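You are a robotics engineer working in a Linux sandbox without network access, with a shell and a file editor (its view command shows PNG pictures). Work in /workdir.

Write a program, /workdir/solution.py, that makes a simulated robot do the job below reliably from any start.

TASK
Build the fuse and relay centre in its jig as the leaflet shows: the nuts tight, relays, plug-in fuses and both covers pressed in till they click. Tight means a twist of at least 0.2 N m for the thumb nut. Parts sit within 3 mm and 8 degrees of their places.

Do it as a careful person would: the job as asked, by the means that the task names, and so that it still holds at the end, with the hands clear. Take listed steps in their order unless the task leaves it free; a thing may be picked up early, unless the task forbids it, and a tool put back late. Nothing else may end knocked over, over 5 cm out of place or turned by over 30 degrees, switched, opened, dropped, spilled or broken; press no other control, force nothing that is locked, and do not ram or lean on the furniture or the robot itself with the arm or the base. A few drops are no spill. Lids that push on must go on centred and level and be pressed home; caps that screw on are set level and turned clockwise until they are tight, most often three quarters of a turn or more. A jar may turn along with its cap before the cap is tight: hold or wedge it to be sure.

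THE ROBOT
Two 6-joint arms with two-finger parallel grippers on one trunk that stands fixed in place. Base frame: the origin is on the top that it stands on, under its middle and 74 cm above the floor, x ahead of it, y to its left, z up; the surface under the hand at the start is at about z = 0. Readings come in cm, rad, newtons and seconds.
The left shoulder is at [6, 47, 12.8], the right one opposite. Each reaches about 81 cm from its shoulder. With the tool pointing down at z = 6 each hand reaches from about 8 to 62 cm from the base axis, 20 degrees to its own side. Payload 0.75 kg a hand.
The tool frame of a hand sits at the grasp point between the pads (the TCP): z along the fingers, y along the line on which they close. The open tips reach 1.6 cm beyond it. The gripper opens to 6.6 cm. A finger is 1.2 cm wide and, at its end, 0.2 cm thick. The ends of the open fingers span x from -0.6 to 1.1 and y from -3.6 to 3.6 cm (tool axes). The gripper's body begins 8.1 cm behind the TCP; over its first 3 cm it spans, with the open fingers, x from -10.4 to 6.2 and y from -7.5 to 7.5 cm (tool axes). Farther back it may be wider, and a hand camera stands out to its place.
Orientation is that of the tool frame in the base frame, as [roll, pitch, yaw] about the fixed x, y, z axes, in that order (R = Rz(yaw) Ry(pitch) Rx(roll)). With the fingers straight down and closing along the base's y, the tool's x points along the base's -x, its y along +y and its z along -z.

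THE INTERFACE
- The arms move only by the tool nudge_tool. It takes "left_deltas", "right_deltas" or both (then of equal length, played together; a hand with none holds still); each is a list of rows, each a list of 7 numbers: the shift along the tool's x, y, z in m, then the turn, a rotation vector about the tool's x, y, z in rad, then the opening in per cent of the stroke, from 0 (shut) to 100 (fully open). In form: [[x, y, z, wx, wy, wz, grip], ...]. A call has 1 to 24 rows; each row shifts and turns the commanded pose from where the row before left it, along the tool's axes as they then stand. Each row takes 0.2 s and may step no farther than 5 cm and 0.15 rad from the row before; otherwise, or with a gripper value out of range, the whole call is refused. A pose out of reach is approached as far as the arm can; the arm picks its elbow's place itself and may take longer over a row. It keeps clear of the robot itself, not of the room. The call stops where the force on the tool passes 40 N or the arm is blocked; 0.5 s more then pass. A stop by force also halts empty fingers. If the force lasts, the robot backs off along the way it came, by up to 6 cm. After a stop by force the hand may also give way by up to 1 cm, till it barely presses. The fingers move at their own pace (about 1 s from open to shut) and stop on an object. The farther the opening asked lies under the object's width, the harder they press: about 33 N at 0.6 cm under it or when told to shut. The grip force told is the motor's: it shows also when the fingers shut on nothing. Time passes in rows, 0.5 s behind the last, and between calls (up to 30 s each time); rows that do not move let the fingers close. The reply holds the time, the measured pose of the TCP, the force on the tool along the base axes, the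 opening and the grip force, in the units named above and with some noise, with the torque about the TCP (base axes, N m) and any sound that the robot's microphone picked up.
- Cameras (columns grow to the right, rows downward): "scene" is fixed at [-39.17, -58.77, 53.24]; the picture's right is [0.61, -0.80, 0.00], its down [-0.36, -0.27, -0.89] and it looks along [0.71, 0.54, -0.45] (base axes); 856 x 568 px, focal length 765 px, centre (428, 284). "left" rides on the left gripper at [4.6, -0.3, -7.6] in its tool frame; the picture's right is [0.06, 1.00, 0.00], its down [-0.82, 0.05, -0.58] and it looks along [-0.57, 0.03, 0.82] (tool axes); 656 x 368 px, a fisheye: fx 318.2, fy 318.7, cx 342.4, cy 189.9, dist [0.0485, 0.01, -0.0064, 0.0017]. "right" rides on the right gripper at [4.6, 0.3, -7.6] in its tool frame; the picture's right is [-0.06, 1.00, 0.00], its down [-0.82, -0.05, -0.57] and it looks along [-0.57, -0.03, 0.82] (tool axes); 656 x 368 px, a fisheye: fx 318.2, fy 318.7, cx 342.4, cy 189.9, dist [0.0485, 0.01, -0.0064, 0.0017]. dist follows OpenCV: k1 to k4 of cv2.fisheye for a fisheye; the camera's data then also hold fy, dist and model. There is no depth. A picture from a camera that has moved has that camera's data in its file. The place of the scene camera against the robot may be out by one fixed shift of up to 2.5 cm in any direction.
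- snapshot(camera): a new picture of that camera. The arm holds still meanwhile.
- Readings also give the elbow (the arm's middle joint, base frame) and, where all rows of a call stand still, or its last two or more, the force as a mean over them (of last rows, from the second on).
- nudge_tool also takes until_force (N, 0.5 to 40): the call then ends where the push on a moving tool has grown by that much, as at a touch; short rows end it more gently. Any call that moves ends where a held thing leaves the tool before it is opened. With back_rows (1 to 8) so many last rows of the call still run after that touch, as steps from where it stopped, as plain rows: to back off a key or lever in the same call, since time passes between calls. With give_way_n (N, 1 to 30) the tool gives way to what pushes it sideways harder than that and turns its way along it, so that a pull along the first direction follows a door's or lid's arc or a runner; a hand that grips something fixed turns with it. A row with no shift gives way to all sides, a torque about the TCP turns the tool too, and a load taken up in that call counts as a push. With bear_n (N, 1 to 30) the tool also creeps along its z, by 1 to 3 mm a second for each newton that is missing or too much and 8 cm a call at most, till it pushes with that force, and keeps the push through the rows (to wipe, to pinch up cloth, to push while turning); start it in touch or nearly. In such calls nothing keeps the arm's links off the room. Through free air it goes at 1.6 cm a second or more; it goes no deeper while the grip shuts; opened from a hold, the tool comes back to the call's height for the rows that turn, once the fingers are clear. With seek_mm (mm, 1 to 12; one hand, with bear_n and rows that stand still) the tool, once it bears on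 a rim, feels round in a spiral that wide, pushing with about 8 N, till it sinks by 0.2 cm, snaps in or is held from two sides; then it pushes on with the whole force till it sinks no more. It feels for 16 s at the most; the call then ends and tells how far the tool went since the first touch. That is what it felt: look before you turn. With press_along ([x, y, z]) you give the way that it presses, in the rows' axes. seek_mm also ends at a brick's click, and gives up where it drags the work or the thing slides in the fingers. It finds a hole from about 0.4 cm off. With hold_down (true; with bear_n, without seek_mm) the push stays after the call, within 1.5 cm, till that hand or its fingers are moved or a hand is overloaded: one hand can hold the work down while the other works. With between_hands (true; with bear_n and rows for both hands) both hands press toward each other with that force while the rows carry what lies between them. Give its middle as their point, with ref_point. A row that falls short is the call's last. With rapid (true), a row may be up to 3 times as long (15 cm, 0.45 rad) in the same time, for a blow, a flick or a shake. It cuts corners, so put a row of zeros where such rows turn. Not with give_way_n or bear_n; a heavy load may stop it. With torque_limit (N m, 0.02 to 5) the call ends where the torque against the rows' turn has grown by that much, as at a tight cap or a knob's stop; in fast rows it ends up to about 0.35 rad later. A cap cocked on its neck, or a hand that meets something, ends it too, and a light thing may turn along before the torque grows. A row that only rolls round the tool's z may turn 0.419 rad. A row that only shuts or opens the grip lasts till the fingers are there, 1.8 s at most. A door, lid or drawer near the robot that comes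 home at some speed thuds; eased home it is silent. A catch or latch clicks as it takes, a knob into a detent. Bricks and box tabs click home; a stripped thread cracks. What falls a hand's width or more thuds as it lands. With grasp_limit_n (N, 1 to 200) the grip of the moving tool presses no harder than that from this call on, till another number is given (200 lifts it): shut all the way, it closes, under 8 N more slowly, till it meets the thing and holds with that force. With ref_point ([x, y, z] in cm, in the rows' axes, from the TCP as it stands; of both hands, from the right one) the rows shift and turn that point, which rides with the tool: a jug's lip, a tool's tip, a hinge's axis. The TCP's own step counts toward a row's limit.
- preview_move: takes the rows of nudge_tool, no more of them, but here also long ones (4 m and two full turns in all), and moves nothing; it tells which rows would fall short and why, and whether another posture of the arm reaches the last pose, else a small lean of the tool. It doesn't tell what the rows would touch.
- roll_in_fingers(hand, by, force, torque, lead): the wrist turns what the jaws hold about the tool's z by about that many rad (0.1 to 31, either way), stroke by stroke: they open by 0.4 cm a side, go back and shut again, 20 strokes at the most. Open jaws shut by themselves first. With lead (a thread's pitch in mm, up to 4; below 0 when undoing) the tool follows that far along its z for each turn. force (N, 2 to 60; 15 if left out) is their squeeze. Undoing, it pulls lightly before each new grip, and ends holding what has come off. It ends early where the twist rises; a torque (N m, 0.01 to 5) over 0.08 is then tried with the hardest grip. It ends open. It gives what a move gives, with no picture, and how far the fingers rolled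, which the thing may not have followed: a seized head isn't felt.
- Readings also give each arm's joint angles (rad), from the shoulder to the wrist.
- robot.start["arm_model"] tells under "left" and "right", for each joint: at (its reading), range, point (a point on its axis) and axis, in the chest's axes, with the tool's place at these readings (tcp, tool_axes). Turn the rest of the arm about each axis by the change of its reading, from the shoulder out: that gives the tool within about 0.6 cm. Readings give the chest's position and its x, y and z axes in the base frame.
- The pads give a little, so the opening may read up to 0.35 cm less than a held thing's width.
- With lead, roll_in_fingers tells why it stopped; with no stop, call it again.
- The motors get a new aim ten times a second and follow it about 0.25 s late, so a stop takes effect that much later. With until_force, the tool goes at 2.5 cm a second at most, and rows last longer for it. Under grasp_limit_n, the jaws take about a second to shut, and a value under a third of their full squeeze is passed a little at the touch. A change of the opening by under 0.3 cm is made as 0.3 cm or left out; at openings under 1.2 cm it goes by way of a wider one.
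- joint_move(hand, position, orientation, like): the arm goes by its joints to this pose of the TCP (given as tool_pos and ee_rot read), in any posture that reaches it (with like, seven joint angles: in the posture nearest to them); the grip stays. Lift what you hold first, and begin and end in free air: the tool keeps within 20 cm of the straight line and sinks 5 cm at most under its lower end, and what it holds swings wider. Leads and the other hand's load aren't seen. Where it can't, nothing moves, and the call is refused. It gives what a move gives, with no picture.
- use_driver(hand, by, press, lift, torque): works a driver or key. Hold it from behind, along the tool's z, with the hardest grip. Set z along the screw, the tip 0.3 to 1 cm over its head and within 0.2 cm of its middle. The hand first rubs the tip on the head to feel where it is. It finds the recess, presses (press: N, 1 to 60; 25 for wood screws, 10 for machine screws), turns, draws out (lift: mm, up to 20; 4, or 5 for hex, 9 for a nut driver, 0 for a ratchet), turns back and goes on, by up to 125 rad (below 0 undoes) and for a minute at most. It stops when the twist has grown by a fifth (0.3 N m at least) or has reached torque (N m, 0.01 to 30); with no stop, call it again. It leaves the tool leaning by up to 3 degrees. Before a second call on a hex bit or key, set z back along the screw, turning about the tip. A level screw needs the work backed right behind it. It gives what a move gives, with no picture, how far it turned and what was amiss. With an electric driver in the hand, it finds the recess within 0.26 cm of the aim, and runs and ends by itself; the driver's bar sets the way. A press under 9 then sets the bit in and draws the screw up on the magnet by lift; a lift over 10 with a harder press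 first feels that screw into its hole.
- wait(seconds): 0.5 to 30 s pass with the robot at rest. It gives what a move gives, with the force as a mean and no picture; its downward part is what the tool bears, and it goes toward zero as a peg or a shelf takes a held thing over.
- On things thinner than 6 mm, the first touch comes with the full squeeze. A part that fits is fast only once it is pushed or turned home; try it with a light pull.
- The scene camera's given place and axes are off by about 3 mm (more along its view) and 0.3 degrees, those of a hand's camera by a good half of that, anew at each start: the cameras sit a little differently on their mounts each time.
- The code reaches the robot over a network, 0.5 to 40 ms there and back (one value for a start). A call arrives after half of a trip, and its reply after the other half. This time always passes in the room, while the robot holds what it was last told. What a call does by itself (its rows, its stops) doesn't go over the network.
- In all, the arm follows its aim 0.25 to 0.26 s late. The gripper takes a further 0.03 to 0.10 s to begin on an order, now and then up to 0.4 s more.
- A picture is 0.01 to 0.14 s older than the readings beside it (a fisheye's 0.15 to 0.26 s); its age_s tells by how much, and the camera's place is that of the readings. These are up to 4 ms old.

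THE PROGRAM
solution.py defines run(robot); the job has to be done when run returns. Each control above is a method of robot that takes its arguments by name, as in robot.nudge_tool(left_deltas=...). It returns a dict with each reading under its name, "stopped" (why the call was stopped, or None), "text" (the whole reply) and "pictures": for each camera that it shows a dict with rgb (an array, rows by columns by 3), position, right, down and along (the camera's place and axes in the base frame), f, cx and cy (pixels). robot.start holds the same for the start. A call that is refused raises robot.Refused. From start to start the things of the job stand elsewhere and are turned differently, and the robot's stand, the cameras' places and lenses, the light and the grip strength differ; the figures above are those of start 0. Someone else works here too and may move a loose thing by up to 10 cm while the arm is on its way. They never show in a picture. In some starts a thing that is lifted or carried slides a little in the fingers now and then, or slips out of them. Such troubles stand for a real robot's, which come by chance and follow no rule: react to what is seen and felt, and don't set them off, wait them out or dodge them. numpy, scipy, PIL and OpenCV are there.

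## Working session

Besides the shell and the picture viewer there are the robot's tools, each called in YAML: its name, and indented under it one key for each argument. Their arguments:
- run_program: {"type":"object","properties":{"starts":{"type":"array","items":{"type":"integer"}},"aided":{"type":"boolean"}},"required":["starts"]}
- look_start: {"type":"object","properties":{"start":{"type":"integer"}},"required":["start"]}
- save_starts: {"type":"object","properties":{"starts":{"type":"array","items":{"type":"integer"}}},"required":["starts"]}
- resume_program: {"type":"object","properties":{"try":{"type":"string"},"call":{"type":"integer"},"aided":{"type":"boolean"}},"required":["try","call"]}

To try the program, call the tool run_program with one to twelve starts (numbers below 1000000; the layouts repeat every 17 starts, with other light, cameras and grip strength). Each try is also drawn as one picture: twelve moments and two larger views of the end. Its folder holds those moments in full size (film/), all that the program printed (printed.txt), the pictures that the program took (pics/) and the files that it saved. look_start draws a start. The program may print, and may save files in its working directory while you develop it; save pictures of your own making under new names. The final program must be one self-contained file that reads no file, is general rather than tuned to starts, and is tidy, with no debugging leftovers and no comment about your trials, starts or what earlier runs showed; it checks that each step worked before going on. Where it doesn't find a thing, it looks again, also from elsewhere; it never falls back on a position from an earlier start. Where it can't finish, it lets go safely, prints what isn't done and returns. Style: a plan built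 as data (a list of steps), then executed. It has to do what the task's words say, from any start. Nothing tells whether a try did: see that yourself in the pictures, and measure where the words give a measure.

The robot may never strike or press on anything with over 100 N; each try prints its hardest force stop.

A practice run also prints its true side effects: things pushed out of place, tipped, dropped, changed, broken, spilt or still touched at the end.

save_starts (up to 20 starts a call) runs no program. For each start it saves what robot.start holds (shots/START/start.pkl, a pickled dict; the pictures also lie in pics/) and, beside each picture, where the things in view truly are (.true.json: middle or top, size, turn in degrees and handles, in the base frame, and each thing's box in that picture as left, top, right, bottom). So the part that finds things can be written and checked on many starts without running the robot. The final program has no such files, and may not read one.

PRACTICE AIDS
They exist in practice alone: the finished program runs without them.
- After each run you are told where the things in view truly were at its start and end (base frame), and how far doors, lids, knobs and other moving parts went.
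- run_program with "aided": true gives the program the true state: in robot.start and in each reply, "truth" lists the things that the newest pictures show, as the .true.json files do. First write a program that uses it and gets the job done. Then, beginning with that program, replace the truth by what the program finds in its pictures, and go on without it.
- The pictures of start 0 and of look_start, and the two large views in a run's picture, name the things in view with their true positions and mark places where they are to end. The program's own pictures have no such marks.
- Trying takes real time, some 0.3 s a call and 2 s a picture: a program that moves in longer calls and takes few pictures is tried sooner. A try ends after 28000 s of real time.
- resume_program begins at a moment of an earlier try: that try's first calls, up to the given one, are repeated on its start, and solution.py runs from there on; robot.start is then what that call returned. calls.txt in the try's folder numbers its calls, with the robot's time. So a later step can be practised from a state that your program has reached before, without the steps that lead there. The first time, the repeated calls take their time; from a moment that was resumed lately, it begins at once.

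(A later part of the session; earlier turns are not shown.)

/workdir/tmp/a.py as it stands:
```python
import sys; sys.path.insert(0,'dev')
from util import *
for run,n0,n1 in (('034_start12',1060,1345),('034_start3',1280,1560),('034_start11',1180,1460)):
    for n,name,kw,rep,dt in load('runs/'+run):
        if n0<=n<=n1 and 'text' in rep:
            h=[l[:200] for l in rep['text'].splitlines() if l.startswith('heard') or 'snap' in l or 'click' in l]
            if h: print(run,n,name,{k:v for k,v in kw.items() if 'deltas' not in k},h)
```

```bash
cd /workdir && cp -r src old/src_047 && cat src/10_geom.py src/20_view.py && sed -n 1,94p src/30_shapes.py
```

```text
import contextlib
import copy
import functools
import itertools
import math
from collections import Counter, namedtuple

import cv2
import numpy as np
from scipy import ndimage, optimize
from scipy.spatial.transform import Rotation

# Lengths are in cm, angles in rad, poses are 4 x 4 matrices.
DEG = math.pi / 180
UP = np.array([0.0, 0.0, 1.0])


# ---------------------------------------------------------------- geometry

def shift(x=0.0, y=0.0, z=0.0):
    pose = np.eye(4)
    pose[:3, 3] = x, y, z
    return pose


def _about(i, j, angle):
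    pose = np.eye(4)
    pose[i, i] = pose[j, j] = math.cos(angle)
    pose[j, i] = math.sin(angle)
    pose[i, j] = -pose[j, i]
    return pose


def rot_x(angle):
    return _about(1, 2, angle)


def rot_y(angle):
    return _about(2, 0, angle)


def rot_z(angle):
    return _about(0, 1, angle)


def make_pose(rotation, position):
    pose = np.eye(4)
    pose[:3, :3] = rotation[:3, :3]
    pose[:3, 3] = position
    return pose


def inv(pose):
    return make_pose(pose[:3, :3].T, -pose[:3, :3].T @ pose[:3, 3])


def apply(pose, points):
    return np.asarray(points, float) @ pose[:3, :3].T + pose[:3, 3]


def from_twist(twist):
    """The pose that a shift (first three numbers) and a rotation vector (last three) give."""
    return make_pose(cv2.Rodrigues(np.asarray(twist[3:], float))[0], twist[:3])


def to_twist(pose):
    return np.concatenate([pose[:3, 3], Rotation.from_matrix(pose[:3, :3]).as_rotvec()])


def raised(pose, height):
    return shift(z=height) @ pose


def unit(vector):
    vector = np.asarray(vector, float)
    return vector / (np.linalg.norm(vector, axis=-1, keepdims=True) + 1e-12)


def flat(vector):
    return np.asarray(vector) * (1.0, 1.0, 0.0)


def norm(vector):
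    return float(np.linalg.norm(vector))


def wrap(angle):
    return (angle + math.pi) % (2 * math.pi) - math.pi


def heading(vector):
    return math.atan2(vector[1], vector[0])


def angle_between(a, b):
    return math.acos(float(np.clip(unit(a) @ unit(b), -1, 1)))


def tool_down(position, yaw=0.0, tilt=0.0):
    """Fingers down, the camera looking toward yaw; a positive tilt swings the fingers that way too."""
    return shift(*position) @ rot_z(yaw) @ rot_y(math.pi - tilt)


class Kinematics:
    """A six-joint arm with a spherical wrist, sized from the robot's own arm model."""

    def __init__(self, model, chest):
        points = np.array(model["point"]) + chest
        self.shoulder = points[1]
        upper = points[3] - points[1]
        self.upper = norm(upper)
        self.bend = math.atan2(norm(upper[:2]), upper[2]) - model["at"][1]
        self.bend = min(self.bend, -math.atan2(norm(upper[:2]), upper[2]) - model["at"][1], key=lambda b: abs(b - 0.2))
        self.fore = norm(points[5] - points[3])
        self.hand = norm(np.array(model["tcp"]) + chest - points[5])
        self.mirror = 1.0 if model["axis"][0][2] > 0 else -1.0
        self.limits = np.delete(np.array(model["range"]), 2, axis=0)

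    def from_reading(self, angles):
        return np.delete(np.array(angles, float), 2) * [self.mirror, 1, 1, self.mirror, 1, self.mirror]

    def to_reading(self, q):
        return np.insert(q * [self.mirror, 1, 1, self.mirror, 1, self.mirror], 2, 0.0).tolist()

    def frames(self, q):
        """The frames of the six joints, and last that of the tool."""
        waist = shift(*self.shoulder) @ rot_z(q[0])
        shoulder = waist @ rot_y(q[1])
        elbow = shoulder @ shift(self.upper * math.sin(self.bend), 0, self.upper * math.cos(self.bend)) @ rot_y(q[2])
        forearm = elbow @ shift(z=self.fore) @ rot_z(q[3])
        wrist = forearm @ rot_y(q[4])
        flange = wrist @ rot_z(q[5])
        return waist, shoulder, elbow, forearm, wrist, flange, flange @ shift(z=self.hand)

    def forward(self, q):
        return self.frames(q)[-1]

    def jacobian(self, q):
        """The tool's shift and turn in the base frame for a turn of each joint."""
        frames = self.frames(q)
        axes = np.array([frame[:3, k] for frame, k in zip(frames, (2, 1, 1, 2, 1, 2))])
        arms = np.array([frames[-1][:3, 3] - frame[:3, 3] for frame in frames[:6]])
        return np.vstack([np.cross(axes, arms).T, axes.T])

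    def inverse(self, pose, near=None):
        """The elbow-up joint angles for a pose, or None; the wrist bends down unless near tells otherwise."""
        wrist = pose[:3, 3] - self.hand * pose[:3, 2] - self.shoulder
        reach = norm(wrist)
        cosine = (reach ** 2 - self.upper ** 2 - self.fore ** 2) / (2 * self.upper * self.fore)
        if abs(cosine) > 1:
            return None
        fold = math.acos(cosine)
        waist = heading(wrist)
        lean = math.atan2(math.hypot(*wrist[:2]), wrist[2])
        lean -= math.atan2(self.fore * math.sin(fold), self.upper + self.fore * cosine)
        rest = (rot_z(waist) @ rot_y(lean + fold))[:3, :3].T @ pose[:3, :3]
        q = np.array([waist, lean - self.bend, fold + self.bend, math.atan2(rest[1, 2], rest[0, 2]),
                      math.acos(np.clip(rest[2, 2], -1, 1)), math.atan2(rest[2, 1], -rest[2, 0])])
        if near is not None:
            if abs(wrap(q[3] - near[3])) > math.pi / 2 and q[4] < 0.5:
                q[3:] = q[3] + math.pi, -q[4], q[5] + math.pi
            q = near + wrap(q - near)
        return q

    def margin(self, q):
        return float(np.min(np.minimum(q - self.limits[:, 0], self.limits[:, 1] - q)))
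# ---------------------------------------------------------------- pictures

def without_cast(rgb):
    """A picture without its colour cast, judged by its large, nearly grey parts."""
    pixels = rgb[::4, ::4].reshape(-1, 3).astype(np.float32) + 1
    level = pixels.mean(1)
    greyish = (np.ptp(pixels, axis=1) < 0.35 * level) & (level > 45) & (pixels.max(1) < 245)
    cast = np.median(pixels[greyish] / level[greyish, None], axis=0) if greyish.sum() > 200 else np.ones(3)
    return np.uint8(np.minimum(rgb / np.float32(cast) + 0.5, 255))


class View:
    """One picture with its lens; pose is the camera's place, with x right, y down and z along."""

    def __init__(self, data):
        self.image = without_cast(np.asarray(data["rgb"]))
        self.grey = np.uint8(self.image.mean(2) + 0.5)
        self.height, self.width = self.grey.shape
        self.focal = np.array([data["f"], data.get("fy", data["f"])], float)
        self.centre = np.array([data["cx"], data["cy"]], float) - 0.5
        self.dist = np.array(data["dist"], float) if data.get("model") == "fisheye" else None
        u, _, vt = np.linalg.svd(np.array([data["right"], data["down"], data["along"]], float).T)
        self.read_pose = make_pose(u @ vt, data["position"])
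        self.pose = self.read_pose.copy()
        rows, columns = np.ogrid[:self.height, :self.width]
        self.free = self.in_lens = np.uint8(np.hypot(columns - self.centre[0], rows - self.centre[1]) < 1.12 * self.focal[0])

    def _warp(self, theta):
        t2, k = theta * theta, self.dist
        return theta * (1 + t2 * (k[0] + t2 * (k[1] + t2 * (k[2] + t2 * k[3]))))

    def lens(self, points):
        """Pixels of points given in the camera's frame."""
        flat, depth = points[..., :2], points[..., 2]
        if self.dist is None:
            return flat / np.maximum(depth, 1e-3)[..., None] * self.focal + self.centre
        radius = np.sqrt(flat[..., 0] ** 2 + flat[..., 1] ** 2) + 1e-9
        return flat * (self._warp(np.arctan2(radius, depth)) / radius)[..., None] * self.focal + self.centre

    def project(self, points):
        return self.lens(apply(inv(self.pose), points))

    def rays(self, pixels):
        flat = (np.asarray(pixels, float) - self.centre) / self.focal
        if self.dist is None:
            return unit(np.concatenate([flat, np.ones_like(flat[..., :1])], -1)) @ self.pose[:3, :3].T
        radius = np.linalg.norm(flat, axis=-1, keepdims=True) + 1e-9
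        grid = np.linspace(0, 1.5, 300)
        theta = np.interp(radius, self._warp(grid), grid)
        return np.concatenate([flat / radius * np.sin(theta), np.cos(theta)], -1) @ self.pose[:3, :3].T

    def on_level(self, pixels, height):
        rays = self.rays(pixels)
        return self.pose[:3, 3] + rays * ((height - self.pose[2, 3]) / np.minimum(rays[..., 2:], -1e-3))

    def steepness(self, points):
        """The sine of the angle at which the camera looks down on points."""
        return unit(self.pose[:3, 3] - points)[..., 2]

    def inside(self, pixels, margin=2):
        return ((pixels[..., 0] > margin) & (pixels[..., 0] < self.width - 1 - margin)
                & (pixels[..., 1] > margin) & (pixels[..., 1] < self.height - 1 - margin))

    def shows(self, pixels):
        columns = np.clip(pixels[..., 0], 0, self.width - 1).astype(int)
        rows = np.clip(pixels[..., 1], 0, self.height - 1).astype(int)
        return self.inside(pixels) & (self.free[rows, columns] > 0)

    def cover(self, solids):
        """A mask of the pixels that these solids fill."""
        mask = np.zeros((self.height, self.width), np.uint8)
        for solid in solids:
            n = solid.sides
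            faces = [list(range(n)), list(range(n, 2 * n))] + [[i, (i + 1) % n, n + (i + 1) % n, n + i] for i in range(n)]
            shares = np.linspace(0, 1, 6 if n <= 6 else 2)[:-1, None]
            for face in faces:
                corners = solid.corners[face]
                ring = (corners[:, None] + (np.roll(corners, -1, 0) - corners)[:, None] * shares).reshape(-1, 3)
                cv2.fillPoly(mask, [np.int32(np.clip(self.project(ring), -3000, 3000) * 8)], 1, shift=3)
        return mask

    def unmasked(self):
        other = copy.copy(self)
        other.free = self.in_lens
        return other


def sample(image, pixels):
    """The image's values at these pixels, for an array of pixels of any shape."""
    flat = pixels.reshape(-1, 2).astype(np.float32)
    count = len(flat)
    flat = np.concatenate([flat, np.zeros((256 - count % 256, 2), np.float32)]).reshape(-1, 256, 2)
    values = cv2.remap(image, flat, None, cv2.INTER_LINEAR, borderMode=cv2.BORDER_REPLICATE)
    return np.float32(values).reshape((-1,) + image.shape[2:])[:count].reshape(pixels.shape[:-1] + image.shape[2:])


def level_grid(x_range, y_range, height, step):
    xs, ys = np.meshgrid(np.arange(*x_range, step), np.arange(*y_range, step), indexing="ij")
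    return np.stack([xs, ys, np.full_like(xs, height)], -1)
# ---------------------------------------------------------------- shapes

# How each paint shows at an outline: the mix of red, green and blue that is higher inside than outside.
PROBES = {
    "red": (1.0, -0.5, -0.5), "orange": (1.0, -0.1, -0.9), "copper": (1.3, -0.3, -1.0),
    "yellow": (0.5, 0.5, -1.0), "green": (-0.8, 1.2, -0.4), "blue": (-1.0, -0.1, 1.1),
    "purple": (0.4, -1.3, 0.9), "dark": (-0.5, -0.5, -0.5), "bright": (0.5, 0.5, 0.5),
    "tint": (-4.0, 1.7, 2.3), "plain": (0.0, 0.0, 0.0),
}


class Solid:
    """A convex prism over an outline that runs counterclockwise; its top may have another, parallel outline."""

    def __init__(self, outline, bottom, top, paint="plain", weight=1.0, top_outline=None):
        self.sides = len(outline)
        self.corners = np.vstack([np.c_[outline, np.full(self.sides, bottom)],
                                  np.c_[outline if top_outline is None else top_outline, np.full(self.sides, top)]])
        self.paint, self.weight = paint, weight

    def moved(self, pose):
        other = copy.copy(self)
        other.corners = apply(pose, self.corners)
        return other

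    def planes(self):
        """Outward normals and distances of the side faces, then of the bottom and the top."""
        low, high = self.corners[:self.sides], self.corners[self.sides:]
        normals = unit(np.cross(np.roll(low, -1, 0) - low, high - low))
        axis = unit(np.cross(low[1] - low[0], low[2] - low[1]))
        normals = np.vstack([normals, -axis, axis])
        return normals, np.sum(normals * np.vstack([low, low[0], high[0]]), 1)

    def edges(self):
        """Each edge's ends, the normals of its two faces, and whether it only shows as an outline."""
        normals, n = self.planes()[0], self.sides
        for i in range(n):
            j = (i + 1) % n
            yield self.corners[i], self.corners[j], normals[i], normals[n], False
            yield self.corners[n + i], self.corners[n + j], normals[i], normals[n + 1], False
            yield self.corners[j], self.corners[n + j], normals[i], normals[j], normals[i] @ normals[j] > 0.8


def span(extent):
    """A range; a single number is a size about zero."""
    return (-extent / 2, extent / 2) if np.isscalar(extent) else sorted(extent)


def rectangle(x, y):
    (x0, x1), (y0, y1) = span(x), span(y)
    return np.array([(x0, y0), (x1, y0), (x1, y1), (x0, y1)], float)


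def block(x, y, z, paint="plain", weight=1.0):
    return Solid(rectangle(x, y), *span(z), paint, weight)


def circle(x, y, radius, count=20):
    turns = np.arange(count) * 2 * math.pi / count
    return np.c_[x + radius * np.cos(turns), y + radius * np.sin(turns)]


def disc(x, y, radius, z, paint="plain", weight=1.0, top_radius=None):
    return Solid(circle(x, y, radius), *z, paint, weight, circle(x, y, top_radius or radius))


def surface_points(solids, step):
    """Points along the edges of solids, about step apart."""
    corners = np.vstack([solid.corners for solid in solids if solid.sides <= 6] + [np.zeros((0, 3))])
    points = np.vstack([np.linspace(a, b, int(norm(b - a) / step) + 2) for solid in solids for a, b, *_ in solid.edges()])
    points = points[np.unique(np.round(points / (0.6 * step)), axis=0, return_index=True)[1]]
    return np.unique(np.round(np.vstack([corners, points]), 3), axis=0)


class Bodies:
    """Several solids, for asking what they hide and how far points are from them."""

    def __init__(self, solids=()):
        planes = [solid.planes() for solid in solids]
        self.normals = np.vstack([p[0] for p in planes] + [np.zeros((0, 3))])
        self.offsets = np.concatenate([p[1] for p in planes] + [np.zeros(0)])
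        self.firsts = np.cumsum([0] + [len(p[1]) for p in planes])[:-1]

    def moved(self, pose, grow=0.0):
        other = copy.copy(self)
        other.normals = self.normals @ pose[:3, :3].T
        other.offsets = self.offsets + other.normals @ pose[:3, 3] + grow
        return other

    def distance(self, points):
        if not len(self.firsts):
            return np.full(len(points), 99.0)
        return np.maximum.reduceat(points @ self.normals.T - self.offsets, self.firsts, axis=1).min(1)
```

```bash
cd /workdir && sed -n 196,301p src/30_shapes.py && cat src/60_calib.py src/72_startup.py; cat dev/build.py
```

```text
# ---------------------------------------------------------------- fitting shapes to pictures

def trace_edges(view, shape, pose, reach, hiders=()):
    """Looks across each visible edge for the picture's own edge.

    Gives the points, the directions looked in, how many pixels off each edge was found, its weight
    by the model and how clear it is (0 to 1).
    """
    eye = view.pose[:3, 3]
    index, outline = shape.seen_from(apply(inv(pose), eye))
    points = apply(pose, shape.points[index])
    pixels = view.project(points)
    keep = view.shows(pixels)
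    for bodies in hiders:
        keep[keep] = ~bodies.hide(points[keep], eye)
    index, outline, points, pixels = index[keep], outline[keep], points[keep], pixels[keep]
    along = view.project(points + 0.05 * shape.tangents[index] @ pose[:3, :3].T) - pixels
    foreshortening = np.linalg.norm(along, axis=1) / 0.05 * np.linalg.norm(points - eye, axis=1) / view.focal[0]
    along = unit(along)
    across = np.c_[-along[:, 1], along[:, 0]]
    inward = view.project(points + 0.02 * (apply(pose, shape.middles[index]) - points)) - pixels
    across *= np.where(np.sum(across * inward, 1) > 0, 1.0, -1.0)[:, None]
    steps = np.arange(-reach - 1.5, reach + 1.6, 0.5)
    grid = (pixels[:, None, None] + steps[None, :, None, None] * across[:, None, None]
            + np.array([-1.5, 0.0, 1.5])[None, None, :, None] * along[:, None, None])
    profile = sample(view.image, grid).mean(2)
    slope = ndimage.gaussian_filter1d(profile, 1.5, axis=1, order=1, mode="nearest")[:, 2:-2] * 2
    level = ndimage.uniform_filter1d(profile.mean(2), 7, axis=1, mode="nearest")[:, 2:-2]
    steps = steps[2:-2]
    probes = shape.probes[index] * outline[:, None]
    response = np.where(probes.any(1)[:, None], np.einsum("nsc,nc->ns", slope, probes), np.linalg.norm(slope, axis=2))
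    peaks = (response[:, 1:-1] >= response[:, :-2]) & (response[:, 1:-1] > response[:, 2:])
    strength = np.clip(response / (0.07 * level + 2.5), 0, None)[:, 1:-1]
    clarity = strength ** 2 / (1 + strength ** 2) * peaks
    best = np.argmax(clarity * np.exp(-0.5 * (steps[1:-1] / reach) ** 2), axis=1)
    rows = np.arange(len(best))
    before, top, after = (response[rows, best + k] for k in range(3))
    offsets = steps[best + 1] + 0.25 * np.clip((before - after) / np.minimum(before - 2 * top + after, -1e-6), -1, 1)
    weights = shape.weights[index] * np.where(outline, 1.0, 0.4) * np.minimum(foreshortening, 1.0)
    return points, across, offsets, weights, clarity[rows, best]


def trace_labels(view, shape, pose, hiders=()):
    """The same for white labels on a darker face, by their centres of brightness."""
    points, across, offsets = [], [], []
    for x, y, z, half_x, half_y in shape.labels:
        middle = np.array([x, y, z])
        window = level_grid((-half_x - 0.18, half_x + 0.181), (-half_y - 0.18, half_y + 0.181), 0.0, 0.06).reshape(-1, 3)
        window -= window.mean(0)
        probe = apply(pose, middle + window[::7])
        if unit(view.pose[:3, 3] - probe[0]) @ pose[:3, 2] < 0.3:
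            continue
        if not view.shows(view.project(probe)).all() or any(b.hide(probe, view.pose[:3, 3]).any() for b in hiders):
            continue
        found = middle.copy()
        for _ in range(3):
            values = sample(view.grey, view.project(apply(pose, found + window)))
            low, high = np.percentile(values, (15, 97))
            ink = np.clip(values - low - 0.25 * (high - low), 0, None) + 1e-6
            found = found + ink @ window / ink.sum()
        spread = np.sqrt(ink @ window[:, :2] ** 2 / ink.sum()) / (half_x, half_y)
        if high > 1.3 * low and norm(found - middle) < 0.4 and np.all((spread > 0.45) & (spread < 0.78)):
            points += [apply(pose, middle)] * 2
            across += [(1.0, 0.0), (0.0, 1.0)]
            offsets += list(view.project(apply(pose, found)) - view.project(points[-1]))
    count = len(offsets)
    return np.reshape(points, (-1, 3)), np.reshape(across, (-1, 2)), np.array(offsets), np.full(count, 6.0), np.ones(count)


class Fit:
    """A fitted pose; score is the share of the visible edges found in place, seen is how much was visible."""

    def __init__(self, pose, score, seen, information):
        self.pose, self.score, self.seen, self.information = pose, score, seen, information


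def fit_shape(views, shape, pose, frame, spread, reaches=(6, 4, 2.5, 2), hiders=(), start=None):
    """Moves a shape onto its edges in the pictures. It may leave pose by about spread along and about frame's axes."""
    stiffness = np.diag(1 / np.square(spread))
    back = inv(frame)
    current = pose if start is None else start
    score, seen, information = 0.0, 0.0, stiffness
    for reach in reaches:
        jacobians, found = [], []
        for view in views:
            traces = [trace_edges(view, shape, current, reach, hiders), trace_labels(view, shape, current, hiders)]
            points, across, *rest = (np.concatenate(part) for part in zip(*traces))
            pixels = view.project(points)
            slopes = np.stack([np.sum((view.project(points + 0.01 * axis) - pixels) * across, 1) / 0.01
                               for axis in frame[:3, :3].T], 1)
            jacobians.append(np.hstack([slopes, np.cross(apply(back, points), slopes)]))
            found.append(rest)
        jacobian = np.vstack(jacobians)
        offsets, weights, clarity = (np.concatenate(part) for part in zip(*found))
        if len(offsets) < 6:
            return Fit(current, 0.0, 0.0, stiffness)
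        gone = to_twist(back @ current @ inv(pose) @ frame)
        step = np.zeros(6)
        for width in np.linspace(reach, max(0.7, reach / 4), 5):
            trust = weights * clarity / (1 + ((offsets - jacobian @ step) / width) ** 2) ** 2 / max(1.0, reach / 2) ** 2
            information = jacobian.T @ (jacobian * trust[:, None])
            step = np.linalg.solve(information + stiffness, jacobian.T @ (trust * offsets) - stiffness @ gone)
        current = frame @ from_twist(step) @ back @ current
        seen = float(weights.sum())
        score = float(weights @ (clarity * np.exp(-0.5 * (offsets - jacobian @ step) ** 2)) / (seen + 1e-6))
    return Fit(current, score, seen, information)
# ---------------------------------------------------------------- calibrating the arms on the fuse box

def find_fingers(arm, views):
    """Corrects the camera's place on the hand by where the open fingers show in it."""
    fingers = Shape(finger_solids(views[0].opening), step=0.2)
    views = [view.unmasked() for view in views]
    for view in views:
        view.pose = arm.read_mount
    spread = [0.4, 0.4, 0.4, 0.002, 0.002, 0.002]
    starts = [shift(x, y, z) for x in (-0.25, 0.25) for y in (-0.3, 0.0, 0.3) for z in (-0.3, 0.3)]
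    rough = max((fit_shape(views[:2], fingers, np.eye(4), np.eye(4), spread, (10, 5, 3), start=start)
                 for start in starts), key=lambda fit: fit.score)
    fit = fit_shape(views, fingers, np.eye(4), np.eye(4), spread, (4, 2.5, 2), start=rough.pose)
    if fit.score > 0.5:
        arm.mount = arm.finger_mount = inv(fit.pose) @ arm.read_mount
    return fit


def relief(grey, known):
    """What is lighter or darker than its surroundings, where the picture is known."""
    def blur(image, width):
        return cv2.GaussianBlur(image * known, (0, 0), width) / (cv2.GaussianBlur(known, (0, 0), width) + 1e-3)

    level = np.log(grey + 8).astype(np.float32)
    return np.clip(blur(level, 1.0) - blur(level, 5.0), -0.6, 0.6) * known


def box_sketch(yaw, step):
    """The box's top in shades of grey, as a level picture would show it."""
    x, y, _ = np.moveaxis(apply(rot_z(-yaw), level_grid((-12, 12), (-17, 17), 0.0, step)), -1, 0)
    x = np.abs(x)
    grey = np.where((x < 5.3) & (np.abs(y) < 13.9), 60.0, 110.0)
    grey[(x < 5.2) & (np.abs(y - 3.05) < 0.38)] = 20
    for column, (length, width) in zip(POCKET_COLUMNS, POCKET_SIZES):
        grey[(np.abs(x - ROW) < length / 2) & (np.abs(y - column) < width / 2)] = 22
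        grey[(x < 0.8) & (np.abs(y - column) < 0.5)] = 115
    for column in STUD_COLUMNS:
        grey[np.hypot(x - ROW, y - column) < 0.95] = 130
    grey[(np.abs(x - ROW) < 0.35) & (np.abs(y - 8.7) < 1.15)] = 115
    return relief(grey, np.ones(grey.shape, np.float32)) * ((x < 6.0) & (np.abs(y) < 14.5)).astype(np.float32)


def fit_box(view, guess, loose=False, hiders=()):
    frame = guess @ shift(z=DECK)
    if loose:
        return fit_shape([view], BOX, guess, frame, [1.5, 1.5, 1.5, 0.08, 0.08, 0.08], (12, 8, 5, 3, 2, 2), hiders)
    return fit_shape([view], BOX, guess, frame, [0.3, 0.3, 0.3, 0.01, 0.01, 0.01], (6, 3, 2, 2), hiders)


def search_box(view):
    """Looks for the box all over a picture."""
    step, matches = 0.2, []
    sketches = [(yaw, box_sketch(yaw, step)) for yaw in np.arange(-32, 33, 4) * DEG]
    for height in (DECK - 1.5, DECK, DECK + 1.5):
        grid = level_grid((8, 56), (-36, 36), height, step)
        pixels = view.project(grid)
        picture = relief(sample(view.grey, pixels), view.shows(pixels).astype(np.float32))
        for yaw, sketch in sketches:
            _, match, _, (column, row) = cv2.minMaxLoc(cv2.matchTemplate(picture, sketch, cv2.TM_CCORR))
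            matches.append((match, shift(*(grid[row, column] + (12, 17, -DECK))) @ rot_z(yaw)))
    matches.sort(key=lambda match: -match[0])
    return max((fit_box(view, pose, loose=True) for _, pose in matches[:4]), key=lambda fit: fit.score)


def calibrate(sightings, box):
    """Finds the box's pose and each arm's errors from sightings: (arm, joint readings, the box in the camera).

    An arm's errors are its six joint offsets, the shift of its camera and how far its shoulder has sunk.
    """
    arms = list({arm.hand: arm for arm, _, _ in sightings}.values())
    usual = np.array([0.0] * 9 + [0.3])
    spread = np.array([0.025, 0.015, 0.02, 0.05, 0.04, 0.05, 0.06, 0.06, 0.06, 0.15])

    def unpack(values):
        return shift(*values[:2]) @ rot_z(values[2]), values[3:].reshape(-1, 10)

    def errors(values):
        pose, own = unpack(values)
        rows = [((own - usual) / spread).ravel()]
        for arm, q, seen in sightings:
            mine = own[arms.index(arm)]
            expected = raised(arm.read_kin.forward(q + mine[:6]), -mine[9])
            tool = pose @ inv(shift(*mine[6:9]) @ arm.finger_mount @ seen)
            rows.append(to_twist(inv(expected) @ tool) / [0.06, 0.06, 0.06, 0.004, 0.004, 0.003])
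        return np.concatenate(rows)

    first = np.concatenate([box[:2, 3], [heading(box[:, 0])]] + [usual] * len(arms))
    result = optimize.least_squares(errors, first, loss="soft_l1", f_scale=2.0, x_scale="jac", max_nfev=30)
    box, own = unpack(result.x)
    for arm, mine in zip(arms, own):
        arm.offsets, arm.mount = mine[:6], shift(*mine[6:9]) @ arm.finger_mount
        arm.kin.shoulder = arm.read_kin.shoulder - mine[9] * UP
    return box, float(np.median(np.abs(result.fun[own.size:])))
# ---------------------------------------------------------------- getting ready

# Places to look from, for the left arm: the point, its distance, and the tool's yaw and tilt in degrees.
BOX_VIEWS = [((31, 2, 3), 33, 20, -5), ((31, 6, 3), 22, 60, -22), ((31, 10, 3), 21, 0, -22), ((31, 6, 3), 21, -10, 15),
             ((31, 6, 3), 21, -80, 10), ((31, 6, 3), 21, -150, -40), ((31, 6, 3), 22, 130, -40)]

TABLE_VIEWS = [((8, 20, 0), 36, 120, -35), ((32, 38, 0), 36, 120, -35), ((62, 38, 0), 36, 120, -35),
               ((62, 44, 0), 36, 150, -35), ((50, 50, 0), 36, -90, -21), ((44, 26, 0), 36, -90, -21),
               ((32, 26, 0), 36, -120, -21), ((26, 44, 0), 36, -120, -35), ((14, 8, 0), 36, -150, -35)]


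def unfold(bench):
    """Draws both hands back from the leaflet and parks them."""
    for arm in bench.arms.values():
        arm.aim_anew()
        arm.move(make_pose(arm.tool, (26.0, arm.tool[1, 3] + 3 * arm.side, 26.0)))
        bench.park(arm)


def look_round(bench, arm, places):
    views = []
    for (x, y, z), distance, yaw, tilt in places:
        point = np.array([x, y * arm.side, z])
        pose = viewpoint(point, distance, heading(point - arm.kin.shoulder) + arm.side * yaw * DEG, tilt * DEG)
        if arm.reach(pose) is not None:
            with contextlib.suppress(Trouble):
                bench.travel(arm, pose)
                views.append(arm.look())
    return views


def calibrate_arms(bench):
    """Looks at the box from all round with each hand; gives the pictures."""
    sightings, views, box = [], {}, None
    for arm in bench.arms.values():
        views[arm] = look_round(bench, arm, BOX_VIEWS)
        find_fingers(arm, views[arm])
        for view in views[arm]:
            arm.place(view)
            fit = search_box(view)
            if fit.score > 0.55 and fit.seen > 150:
                sightings.append((arm, view.q, inv(view.pose) @ fit.pose))
                box = fit.pose
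        if sum(sighting[0] is arm for sighting in sightings) < 3:
            raise Trouble("the box was not found")
    box, _ = calibrate(sightings, box)
    bench.box = Thing(BOX, box)
    for arm in views:
        for view in views[arm]:
            arm.place(view)
    return sum(views.values(), [])
"""python3 dev/build.py [final | exp/a.py ...]: lines ending in '# DEV' are dropped from the final build"""
import sys,glob
parts=sorted(glob.glob('/workdir/src/*.py'))
src='\n\n'.join(open(p).read().rstrip('\n')+'\n' for p in parts)
clean=''.join(l for l in src.splitlines(True) if not l.rstrip().endswith('# DEV'))
open('/workdir/dev/sol.py','w').write(src+'\n\ndef log(*a): pass\n')
src=src.replace('bench, done = Bench(robot), {}','bench, done = resumed(robot)')
txt=clean if sys.argv[1:]==['final'] else src+''.join('\n\n'+open(e).read() for e in sys.argv[1:])
open('/workdir/solution.py','w').write(txt)
compile(txt,'solution.py','exec'); print(len(txt.splitlines()),'lines')

import dis,builtins,types
G={'__name__':'chk'}; exec(compile(txt,'solution.py','exec'),G); used=set()
def walk(c):
    for i in dis.get_instructions(c):
        if i.opname in('LOAD_GLOBAL','LOAD_NAME'):
            used.add(i.argval)
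            if i.opname=='LOAD_GLOBAL' and i.argval not in G and not hasattr(builtins,i.argval): print('UNDEFINED',i.argval,'in',c.co_name)
    for k in c.co_consts:
        if isinstance(k,types.CodeType): walk(k)
walk(compile(txt,'solution.py','exec'))
if sys.argv[1:]==['final']: print('unused:',[n for n in G if n not in used and not n.startswith('__') and n!='run'])
```

```bash
cd /workdir && cat src/75_plan.py
```

```text
# ---------------------------------------------------------------- choosing grips

HOVER = 3.0
STEEPEST = math.cos(58 * DEG)

# A hand at a part: the part's pose as the grip has it, the tool's pose, the opening that clears the part, and the cost.
Hold = namedtuple("Hold", "arm grip pose tool opening cost")
# Taking a part and putting it somewhere; final tells whether that is its place in the box.
Move = namedtuple("Move", "cost take put final")
# What is added to a move's cost when it only turns a part over, and when it does not even do that.
TURNED_OVER, NO_BETTER = 10.0, 20.0


def levelled(tool, core, share):
    """The tool's pose with this share of its sideways lean taken out."""
    closing = tool[:3, 1]
    turn = unit(np.cross(closing, UP)) * -math.asin(closing[2]) * share
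    return shift(*core) @ from_twist([0.0, 0.0, 0.0, *turn]) @ shift(*-core) @ tool


def straddles(kind, tool, opening):
    """Whether the open fingers, at a pose in a part's frame, are clear of that part."""
    return (kind.shape.bodies.distance(apply(tool, hand_points(opening))).min() > 0.02
            and finger_bodies(round(opening, 1)).distance(apply(inv(tool), kind.points)).min() > 0.02)


def try_hold(bench, arm, kind, pose, grip, share, things, taking):
    """A hold, if the arm reaches it and the fingers have room."""
    sunk = apply(pose, kind.shape.corners)[:, 2].min()
    sunk = sunk if sunk < 0.3 else 0.0
    standing = raised(pose, -sunk)
    tool, roll = standing @ grip.pose, abs(pose[2, :3] @ grip.pose[:3, 1])
    if share:
        tool = levelled(tool, apply(standing, kind.core), share)
    if apply(tool, TIP_CORNERS)[:, 2].min() - abs(tool[2, 1]) * grip.width / 2 < 0.08 or tool[2, 2] > -STEEPEST:
        return None
    q = arm.reach(tool)
    if q is None or arm.reach(raised(tool, HOVER)) is None:
        return None
    for play in (1.6, 0.8) if taking else (0.6,):
        opening = grip.width + play + 2 * roll * share
        among, over = bench.room(arm, q, opening, things)
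        if among > 0 and over > 0 and straddles(kind, inv(standing) @ tool, opening):
            among = min(among, bench.room(arm, q, grip.width, things)[0])
            cost = arm.effort(q) + 1 + tool[2, 2] + 0.7 * max(0.0, 1 - among / 0.7) + roll * (1 + 2 * share)
            cost += 0.3 * (taking and play < 1) + bench.setbacks_at(tool)
            return Hold(arm, grip, pose, raised(tool, sunk), opening, cost) if among > 0 and bench.setbacks_at(tool) < 2 else None
    return None


def holds(bench, arm, kind, pose, grips, things, taking):
    """For each of these grips, the best way to take a part at a pose, or else to put it there."""
    found, grips = {}, list(grips)
    axes = np.array([grip.pose[:3, :3] for grip in grips]).reshape(-1, 3, 3)
    for turned in (pose @ turn for turn in kind.turns):
        _, rolls, ups = (turned[2, :3] @ axes).T
        for index in np.flatnonzero((ups < -0.4) & (np.abs(rolls) < 0.72)):
            grip = grips[index]
            for share in (0.0, 0.5, 1.0) if taking and abs(rolls[index]) > 0.1 else (0.0,):
                least = found[grip].cost if grip in found else 99.0
                if 1 + ups[index] + abs(rolls[index]) < least - 0.1:
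                    hold = try_hold(bench, arm, kind, turned, grip, share, things, taking)
                    if hold and hold.cost < least:
                        found[grip] = hold
    return found


def cheapest(moves):
    return min((move for move in moves if move), key=lambda move: move.cost, default=None)


def pair_up(takes, puts, final):
    """The cheapest move by a grip that serves at both ends, or None."""
    return cheapest(Move(take.cost + puts[grip].cost + grip.cost, take, puts[grip], final) for grip, take in takes.items() if grip in puts)


def free_spots(bench, arms, things, count=2):
    """The roomiest places on the table within easy reach of these arms."""
    places = level_grid((10, 53), (-54, 55), 1.5, 2.0).reshape(-1, 3)
    merit = np.minimum(np.min([thing.bodies.distance(places) for thing in things], axis=0), 9.0)
    merit -= 0.3 * np.maximum(0, np.abs(places[:, 1]) - 46)
    for tool in bench.setbacks:
        merit -= 3 * (np.linalg.norm(places - tool[:3, 3], axis=1) < 5)
    for arm in arms:
        away = np.linalg.norm(places[:, :2] - arm.kin.shoulder[:2], axis=1)
        merit -= 0.12 * np.abs(away - 40) + 20 * ((away < 24) | (away > 56))
    chosen = []
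    for place in places[np.argsort(-merit)]:
        if len(chosen) < count and all(norm(place - other) > 7 for other in chosen):
            chosen.append(place)
    return chosen


def ways_to_lie(kind, rest, places):
    round_one = len(kind.turns) > 2 and abs(rest[2, 2]) > 0.99
    return [kind.lying(rest, *place[:2], yaw * DEG) for place in places for yaw in range(0, 360, 360 if round_one else 30)]


def best_takes(bench, arm, part, things):
    takes = holds(bench, arm, part.kind, part.pose, part.kind.grips, things, True)
    return dict(sorted(takes.items(), key=lambda item: item[1].cost + item[0].cost)[:40])


def lay_ready(bench, part, takes, arm, fitter, fittings, things):
    """The best move that lays a part down so that it can be fitted from there, or else at least turns it over."""
    kind, moves = part.kind, []
    places = free_spots(bench, {arm, fitter}, things)
    now = np.argmin(leans(kind, part.pose))
    choices = [(order, rest, fittings) for order, rest in enumerate(kind.rests)] + [(0, tumble, {}) for tumble in kind.tumbles]
    for order, rest, onward_holds in choices:
        ranked = []
        for pose in ways_to_lie(kind, rest, places):
            onward = pair_up(holds(bench, fitter, kind, pose, onward_holds, things, True), fittings, True)
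            cost = onward.cost if onward else TURNED_OVER if order < now else NO_BETTER + bench.chance.uniform(0, 5)
            ranked.append((0.5 * order + cost, pose))
        for cost, pose in sorted(ranked, key=lambda entry: entry[0]):
            if moves and cost > cheapest(moves).cost - 0.4:
                break
            move = pair_up(takes, holds(bench, arm, kind, pose, takes, things, False), False)
            if move:
                moves.append(move._replace(cost=cost + 0.4 * move.cost))
        if moves and cheapest(moves).cost < TURNED_OVER:
            break
    return cheapest(moves)


def plan_move(bench, part, goal, fitter, things):
    """The next move that brings a part toward its goal, or None."""
    kind = part.kind
    fittings = holds(bench, fitter, kind, goal, [grip for grip in kind.grips if grip.final], things, False)
    if not fittings:
        return None
    direct = pair_up(holds(bench, fitter, kind, part.pose, fittings, things, True), fittings, True)
    if direct and direct.cost < 3.0:
        return direct
    moves = [direct._replace(cost=direct.cost - 1.5)] if direct else []
    for arm in sorted(bench.arms.values(), key=lambda arm: arm is not fitter):
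        takes = {} if arm is not fitter and cheapest(moves) else best_takes(bench, arm, part, things)
        if takes:
            moves.append(lay_ready(bench, part, takes, arm, fitter, fittings, things))
    return cheapest(moves)


def lay_aside(bench, arm, kind, takes, things):
    """The best move by one of these holds that lays a part on any free spot, or None."""
    places = free_spots(bench, [arm], things)
    for rest in kind.rests:
        move = cheapest(pair_up(takes, holds(bench, arm, kind, pose, takes, things, False), False) for pose in ways_to_lie(kind, rest, places))
        if move:
            return move
    return None


def ways_out(bench, arm, part, things):
    """Shifts over the table that bring a part into the open: those that let it be taken, and the others."""
    points, ranked = apply(part.pose, part.kind.points), []
    least = min(clearance(things, points), 0.3) - 0.2
    for way in (apply(rot_z(yaw * DEG), (length, 0.0, 0.0)) for yaw in range(0, 360, 20) for length in (2.0, 4.0, 7.0)):
        if all(clearance(things, points + share * way) > least for share in np.linspace(0, 1, 7)[1:]):
            away = norm((part.core + way - arm.kin.shoulder)[:2])
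            ranked.append((0.15 * abs(away - 40) + 0.15 * norm(way) - clearance(things, points + way), way))
    ways = [way for _, way in sorted(ranked, key=lambda entry: entry[0])[:10]]
    frees = [bool(best_takes(bench, arm, Part(part.kind, shift(*way) @ part.pose), things)) for way in ways]
    return [[way for way, free in zip(ways, frees) if free == wanted] for wanted in (True, False)]


def tips_at(place, height, yaw, tilt):
    tool = tool_down((0, 0, 0), yaw, tilt * DEG)
    return make_pose(tool, (*(place - apply(tool, TIP))[:2], height - apply(tool, TIP_CORNERS)[:, 2].min()))


def behind(part, way):
    """Ways to set the shut fingertips behind a part: (tool, opening, cost)."""
    ahead, local = unit(way), inv(part.pose)
    for off in (0.0, 0.7, -0.7):
        place = part.core + off * np.cross(UP, ahead)
        for yaw, tilt in itertools.product(range(0, 360, 30), (0, -15, 15, -25, 25, -35, 35)):
            tool = tips_at(place, max(0.3, part.core[2] - 0.8), heading(way) + yaw * DEG, tilt)
            while not straddles(part.kind, local @ tool, 0.0):
                tool = shift(*-0.25 * ahead) @ tool
            yield shift(*-0.15 * ahead) @ tool, 0.0, abs(off) + 2 - 2 * abs(tool[:3, 1] @ ahead)


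def astride(part, arm):
    """Ways to reach in toward the arm's base and set the open fingers on both sides of a part, however it is turned."""
    outward = unit(flat(part.core - arm.kin.shoulder))
    for off, yaw, tilt in itertools.product((0.0, 0.4, 0.8), range(-45, 46, 15), (-15, -22, -30, -45)):
        tool = tips_at(part.core + off * outward, 0.2, heading(outward) + yaw * DEG, tilt)
        wide_enough = [opening for opening in (4.2, 5.0, 5.8, FULL_OPENING) if straddles(part.kind, inv(part.pose) @ tool, opening - 0.6)]
        if wide_enough:
            yield tool, wide_enough[0], 1 + off


def plan_push(bench, arm, part, ways, things):
    """A hold that can slide a part over the table, and the shift; the first with room to spare, else the least cramped."""
    def judged(tool, opening, cost, steps):
        postures = [arm.reach(shift(*step) @ tool) for step in steps]
        if any(q is None for q in postures) or bench.setbacks_at(tool) > 1:
            return math.inf, -math.inf
        room = min(bench.room(arm, q, opening, things)[0] for q in postures)
        cost += arm.effort(postures[0]) + 1 + tool[2, 2] + bench.setbacks_at(tool)
        return cost + max(0.0, 1 - room) + 8 * max(0.0, 0.2 - room), room

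    cramped, grabs = [], list(astride(part, arm))
    for way in ways:
        tools = sorted([*behind(part, way), *grabs], key=lambda entry: judged(*entry, [0 * UP]))[:40]
        (cost, room), tool, opening = min(((judged(*entry, [0 * UP, HOVER * UP, way / 2, way, way + HOVER * UP]), *entry[:2])
                                           for entry in tools), key=lambda entry: entry[0])
        log("   way", way.round(1), "cost %.1f room %.2f" % (cost, room), opening)  # DEV
        planned = Hold(arm, None, part.pose, tool, opening, cost), way
        if room > 0:
            return planned
        cramped += [planned] * (room > -0.7)
    return min(cramped, key=lambda planned: planned[0].cost, default=None)
```

```bash
cd /workdir; ls; wc -l src/*.py; cat dev/build.py; cat dev/ed.py
```

```text
data
dev
exp
old
pics
runs
shots
solution.py
src
start0
tmp
   166 src/10_geom.py
    99 src/20_view.py
   301 src/30_shapes.py
   103 src/40_things.py
   119 src/45_kinds.py
   223 src/50_arm.py
    93 src/60_calib.py
    54 src/62_find.py
    83 src/63_spot.py
    94 src/65_recognise.py
   119 src/70_bench.py
    51 src/72_startup.py
   187 src/74_stock.py
   214 src/75_plan.py
   317 src/80_skills.py
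   189 src/90_job.py
  2412 total
"""python3 dev/build.py [final | exp/a.py ...]: lines ending in '# DEV' are dropped from the final build"""
import sys,glob
parts=sorted(glob.glob('/workdir/src/*.py'))
src='\n\n'.join(open(p).read().rstrip('\n')+'\n' for p in parts)
clean=''.join(l for l in src.splitlines(True) if not l.rstrip().endswith('# DEV'))
open('/workdir/dev/sol.py','w').write(src+'\n\ndef log(*a): pass\n')
src=src.replace('bench, done = Bench(robot), {}','bench, done = resumed(robot)')
txt=clean if sys.argv[1:]==['final'] else src+''.join('\n\n'+open(e).read() for e in sys.argv[1:])
open('/workdir/solution.py','w').write(txt)
compile(txt,'solution.py','exec'); print(len(txt.splitlines()),'lines')

import dis,builtins,types
G={'__name__':'chk'}; exec(compile(txt,'solution.py','exec'),G); used=set()
def walk(c):
    for i in dis.get_instructions(c):
        if i.opname in('LOAD_GLOBAL','LOAD_NAME'):
            used.add(i.argval)
            if i.opname=='LOAD_GLOBAL' and i.argval not in G and not hasattr(builtins,i.argval): print('UNDEFINED',i.argval,'in',c.co_name)
    for k in c.co_consts:
        if isinstance(k,types.CodeType): walk(k)
walk(compile(txt,'solution.py','exec'))
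if sys.argv[1:]==['final']: print('unused:',[n for n in G if n not in used and not n.startswith('__') and n!='run'])
import re
def sub(f,a,b,n=1):
    f='/workdir/src/'+f if '/' not in f else f
    s=open(f).read(); assert s.count(a)>=1,(f,a); open(f,'w').write(s.replace(a,b,n))
def func(f,name,new,indent=''):
    """replace a whole def"""
    f='/workdir/src/'+f; s=open(f).read()
    m=re.search(rf'^{indent}def {name}\(.*?(?=^{indent}[^\s]|\Z)' if not indent else rf'^{indent}def {name}\(.*?(?=^{indent}[^\s]|^[^\s]|\Z)',s,re.S|re.M); assert m,name
    tail=re.search(r'\n*\Z',m.group(0)).group(0)
    open(f,'w').write(s[:m.start()]+(new.strip('\n')+tail if new else '')+s[m.end():])
```

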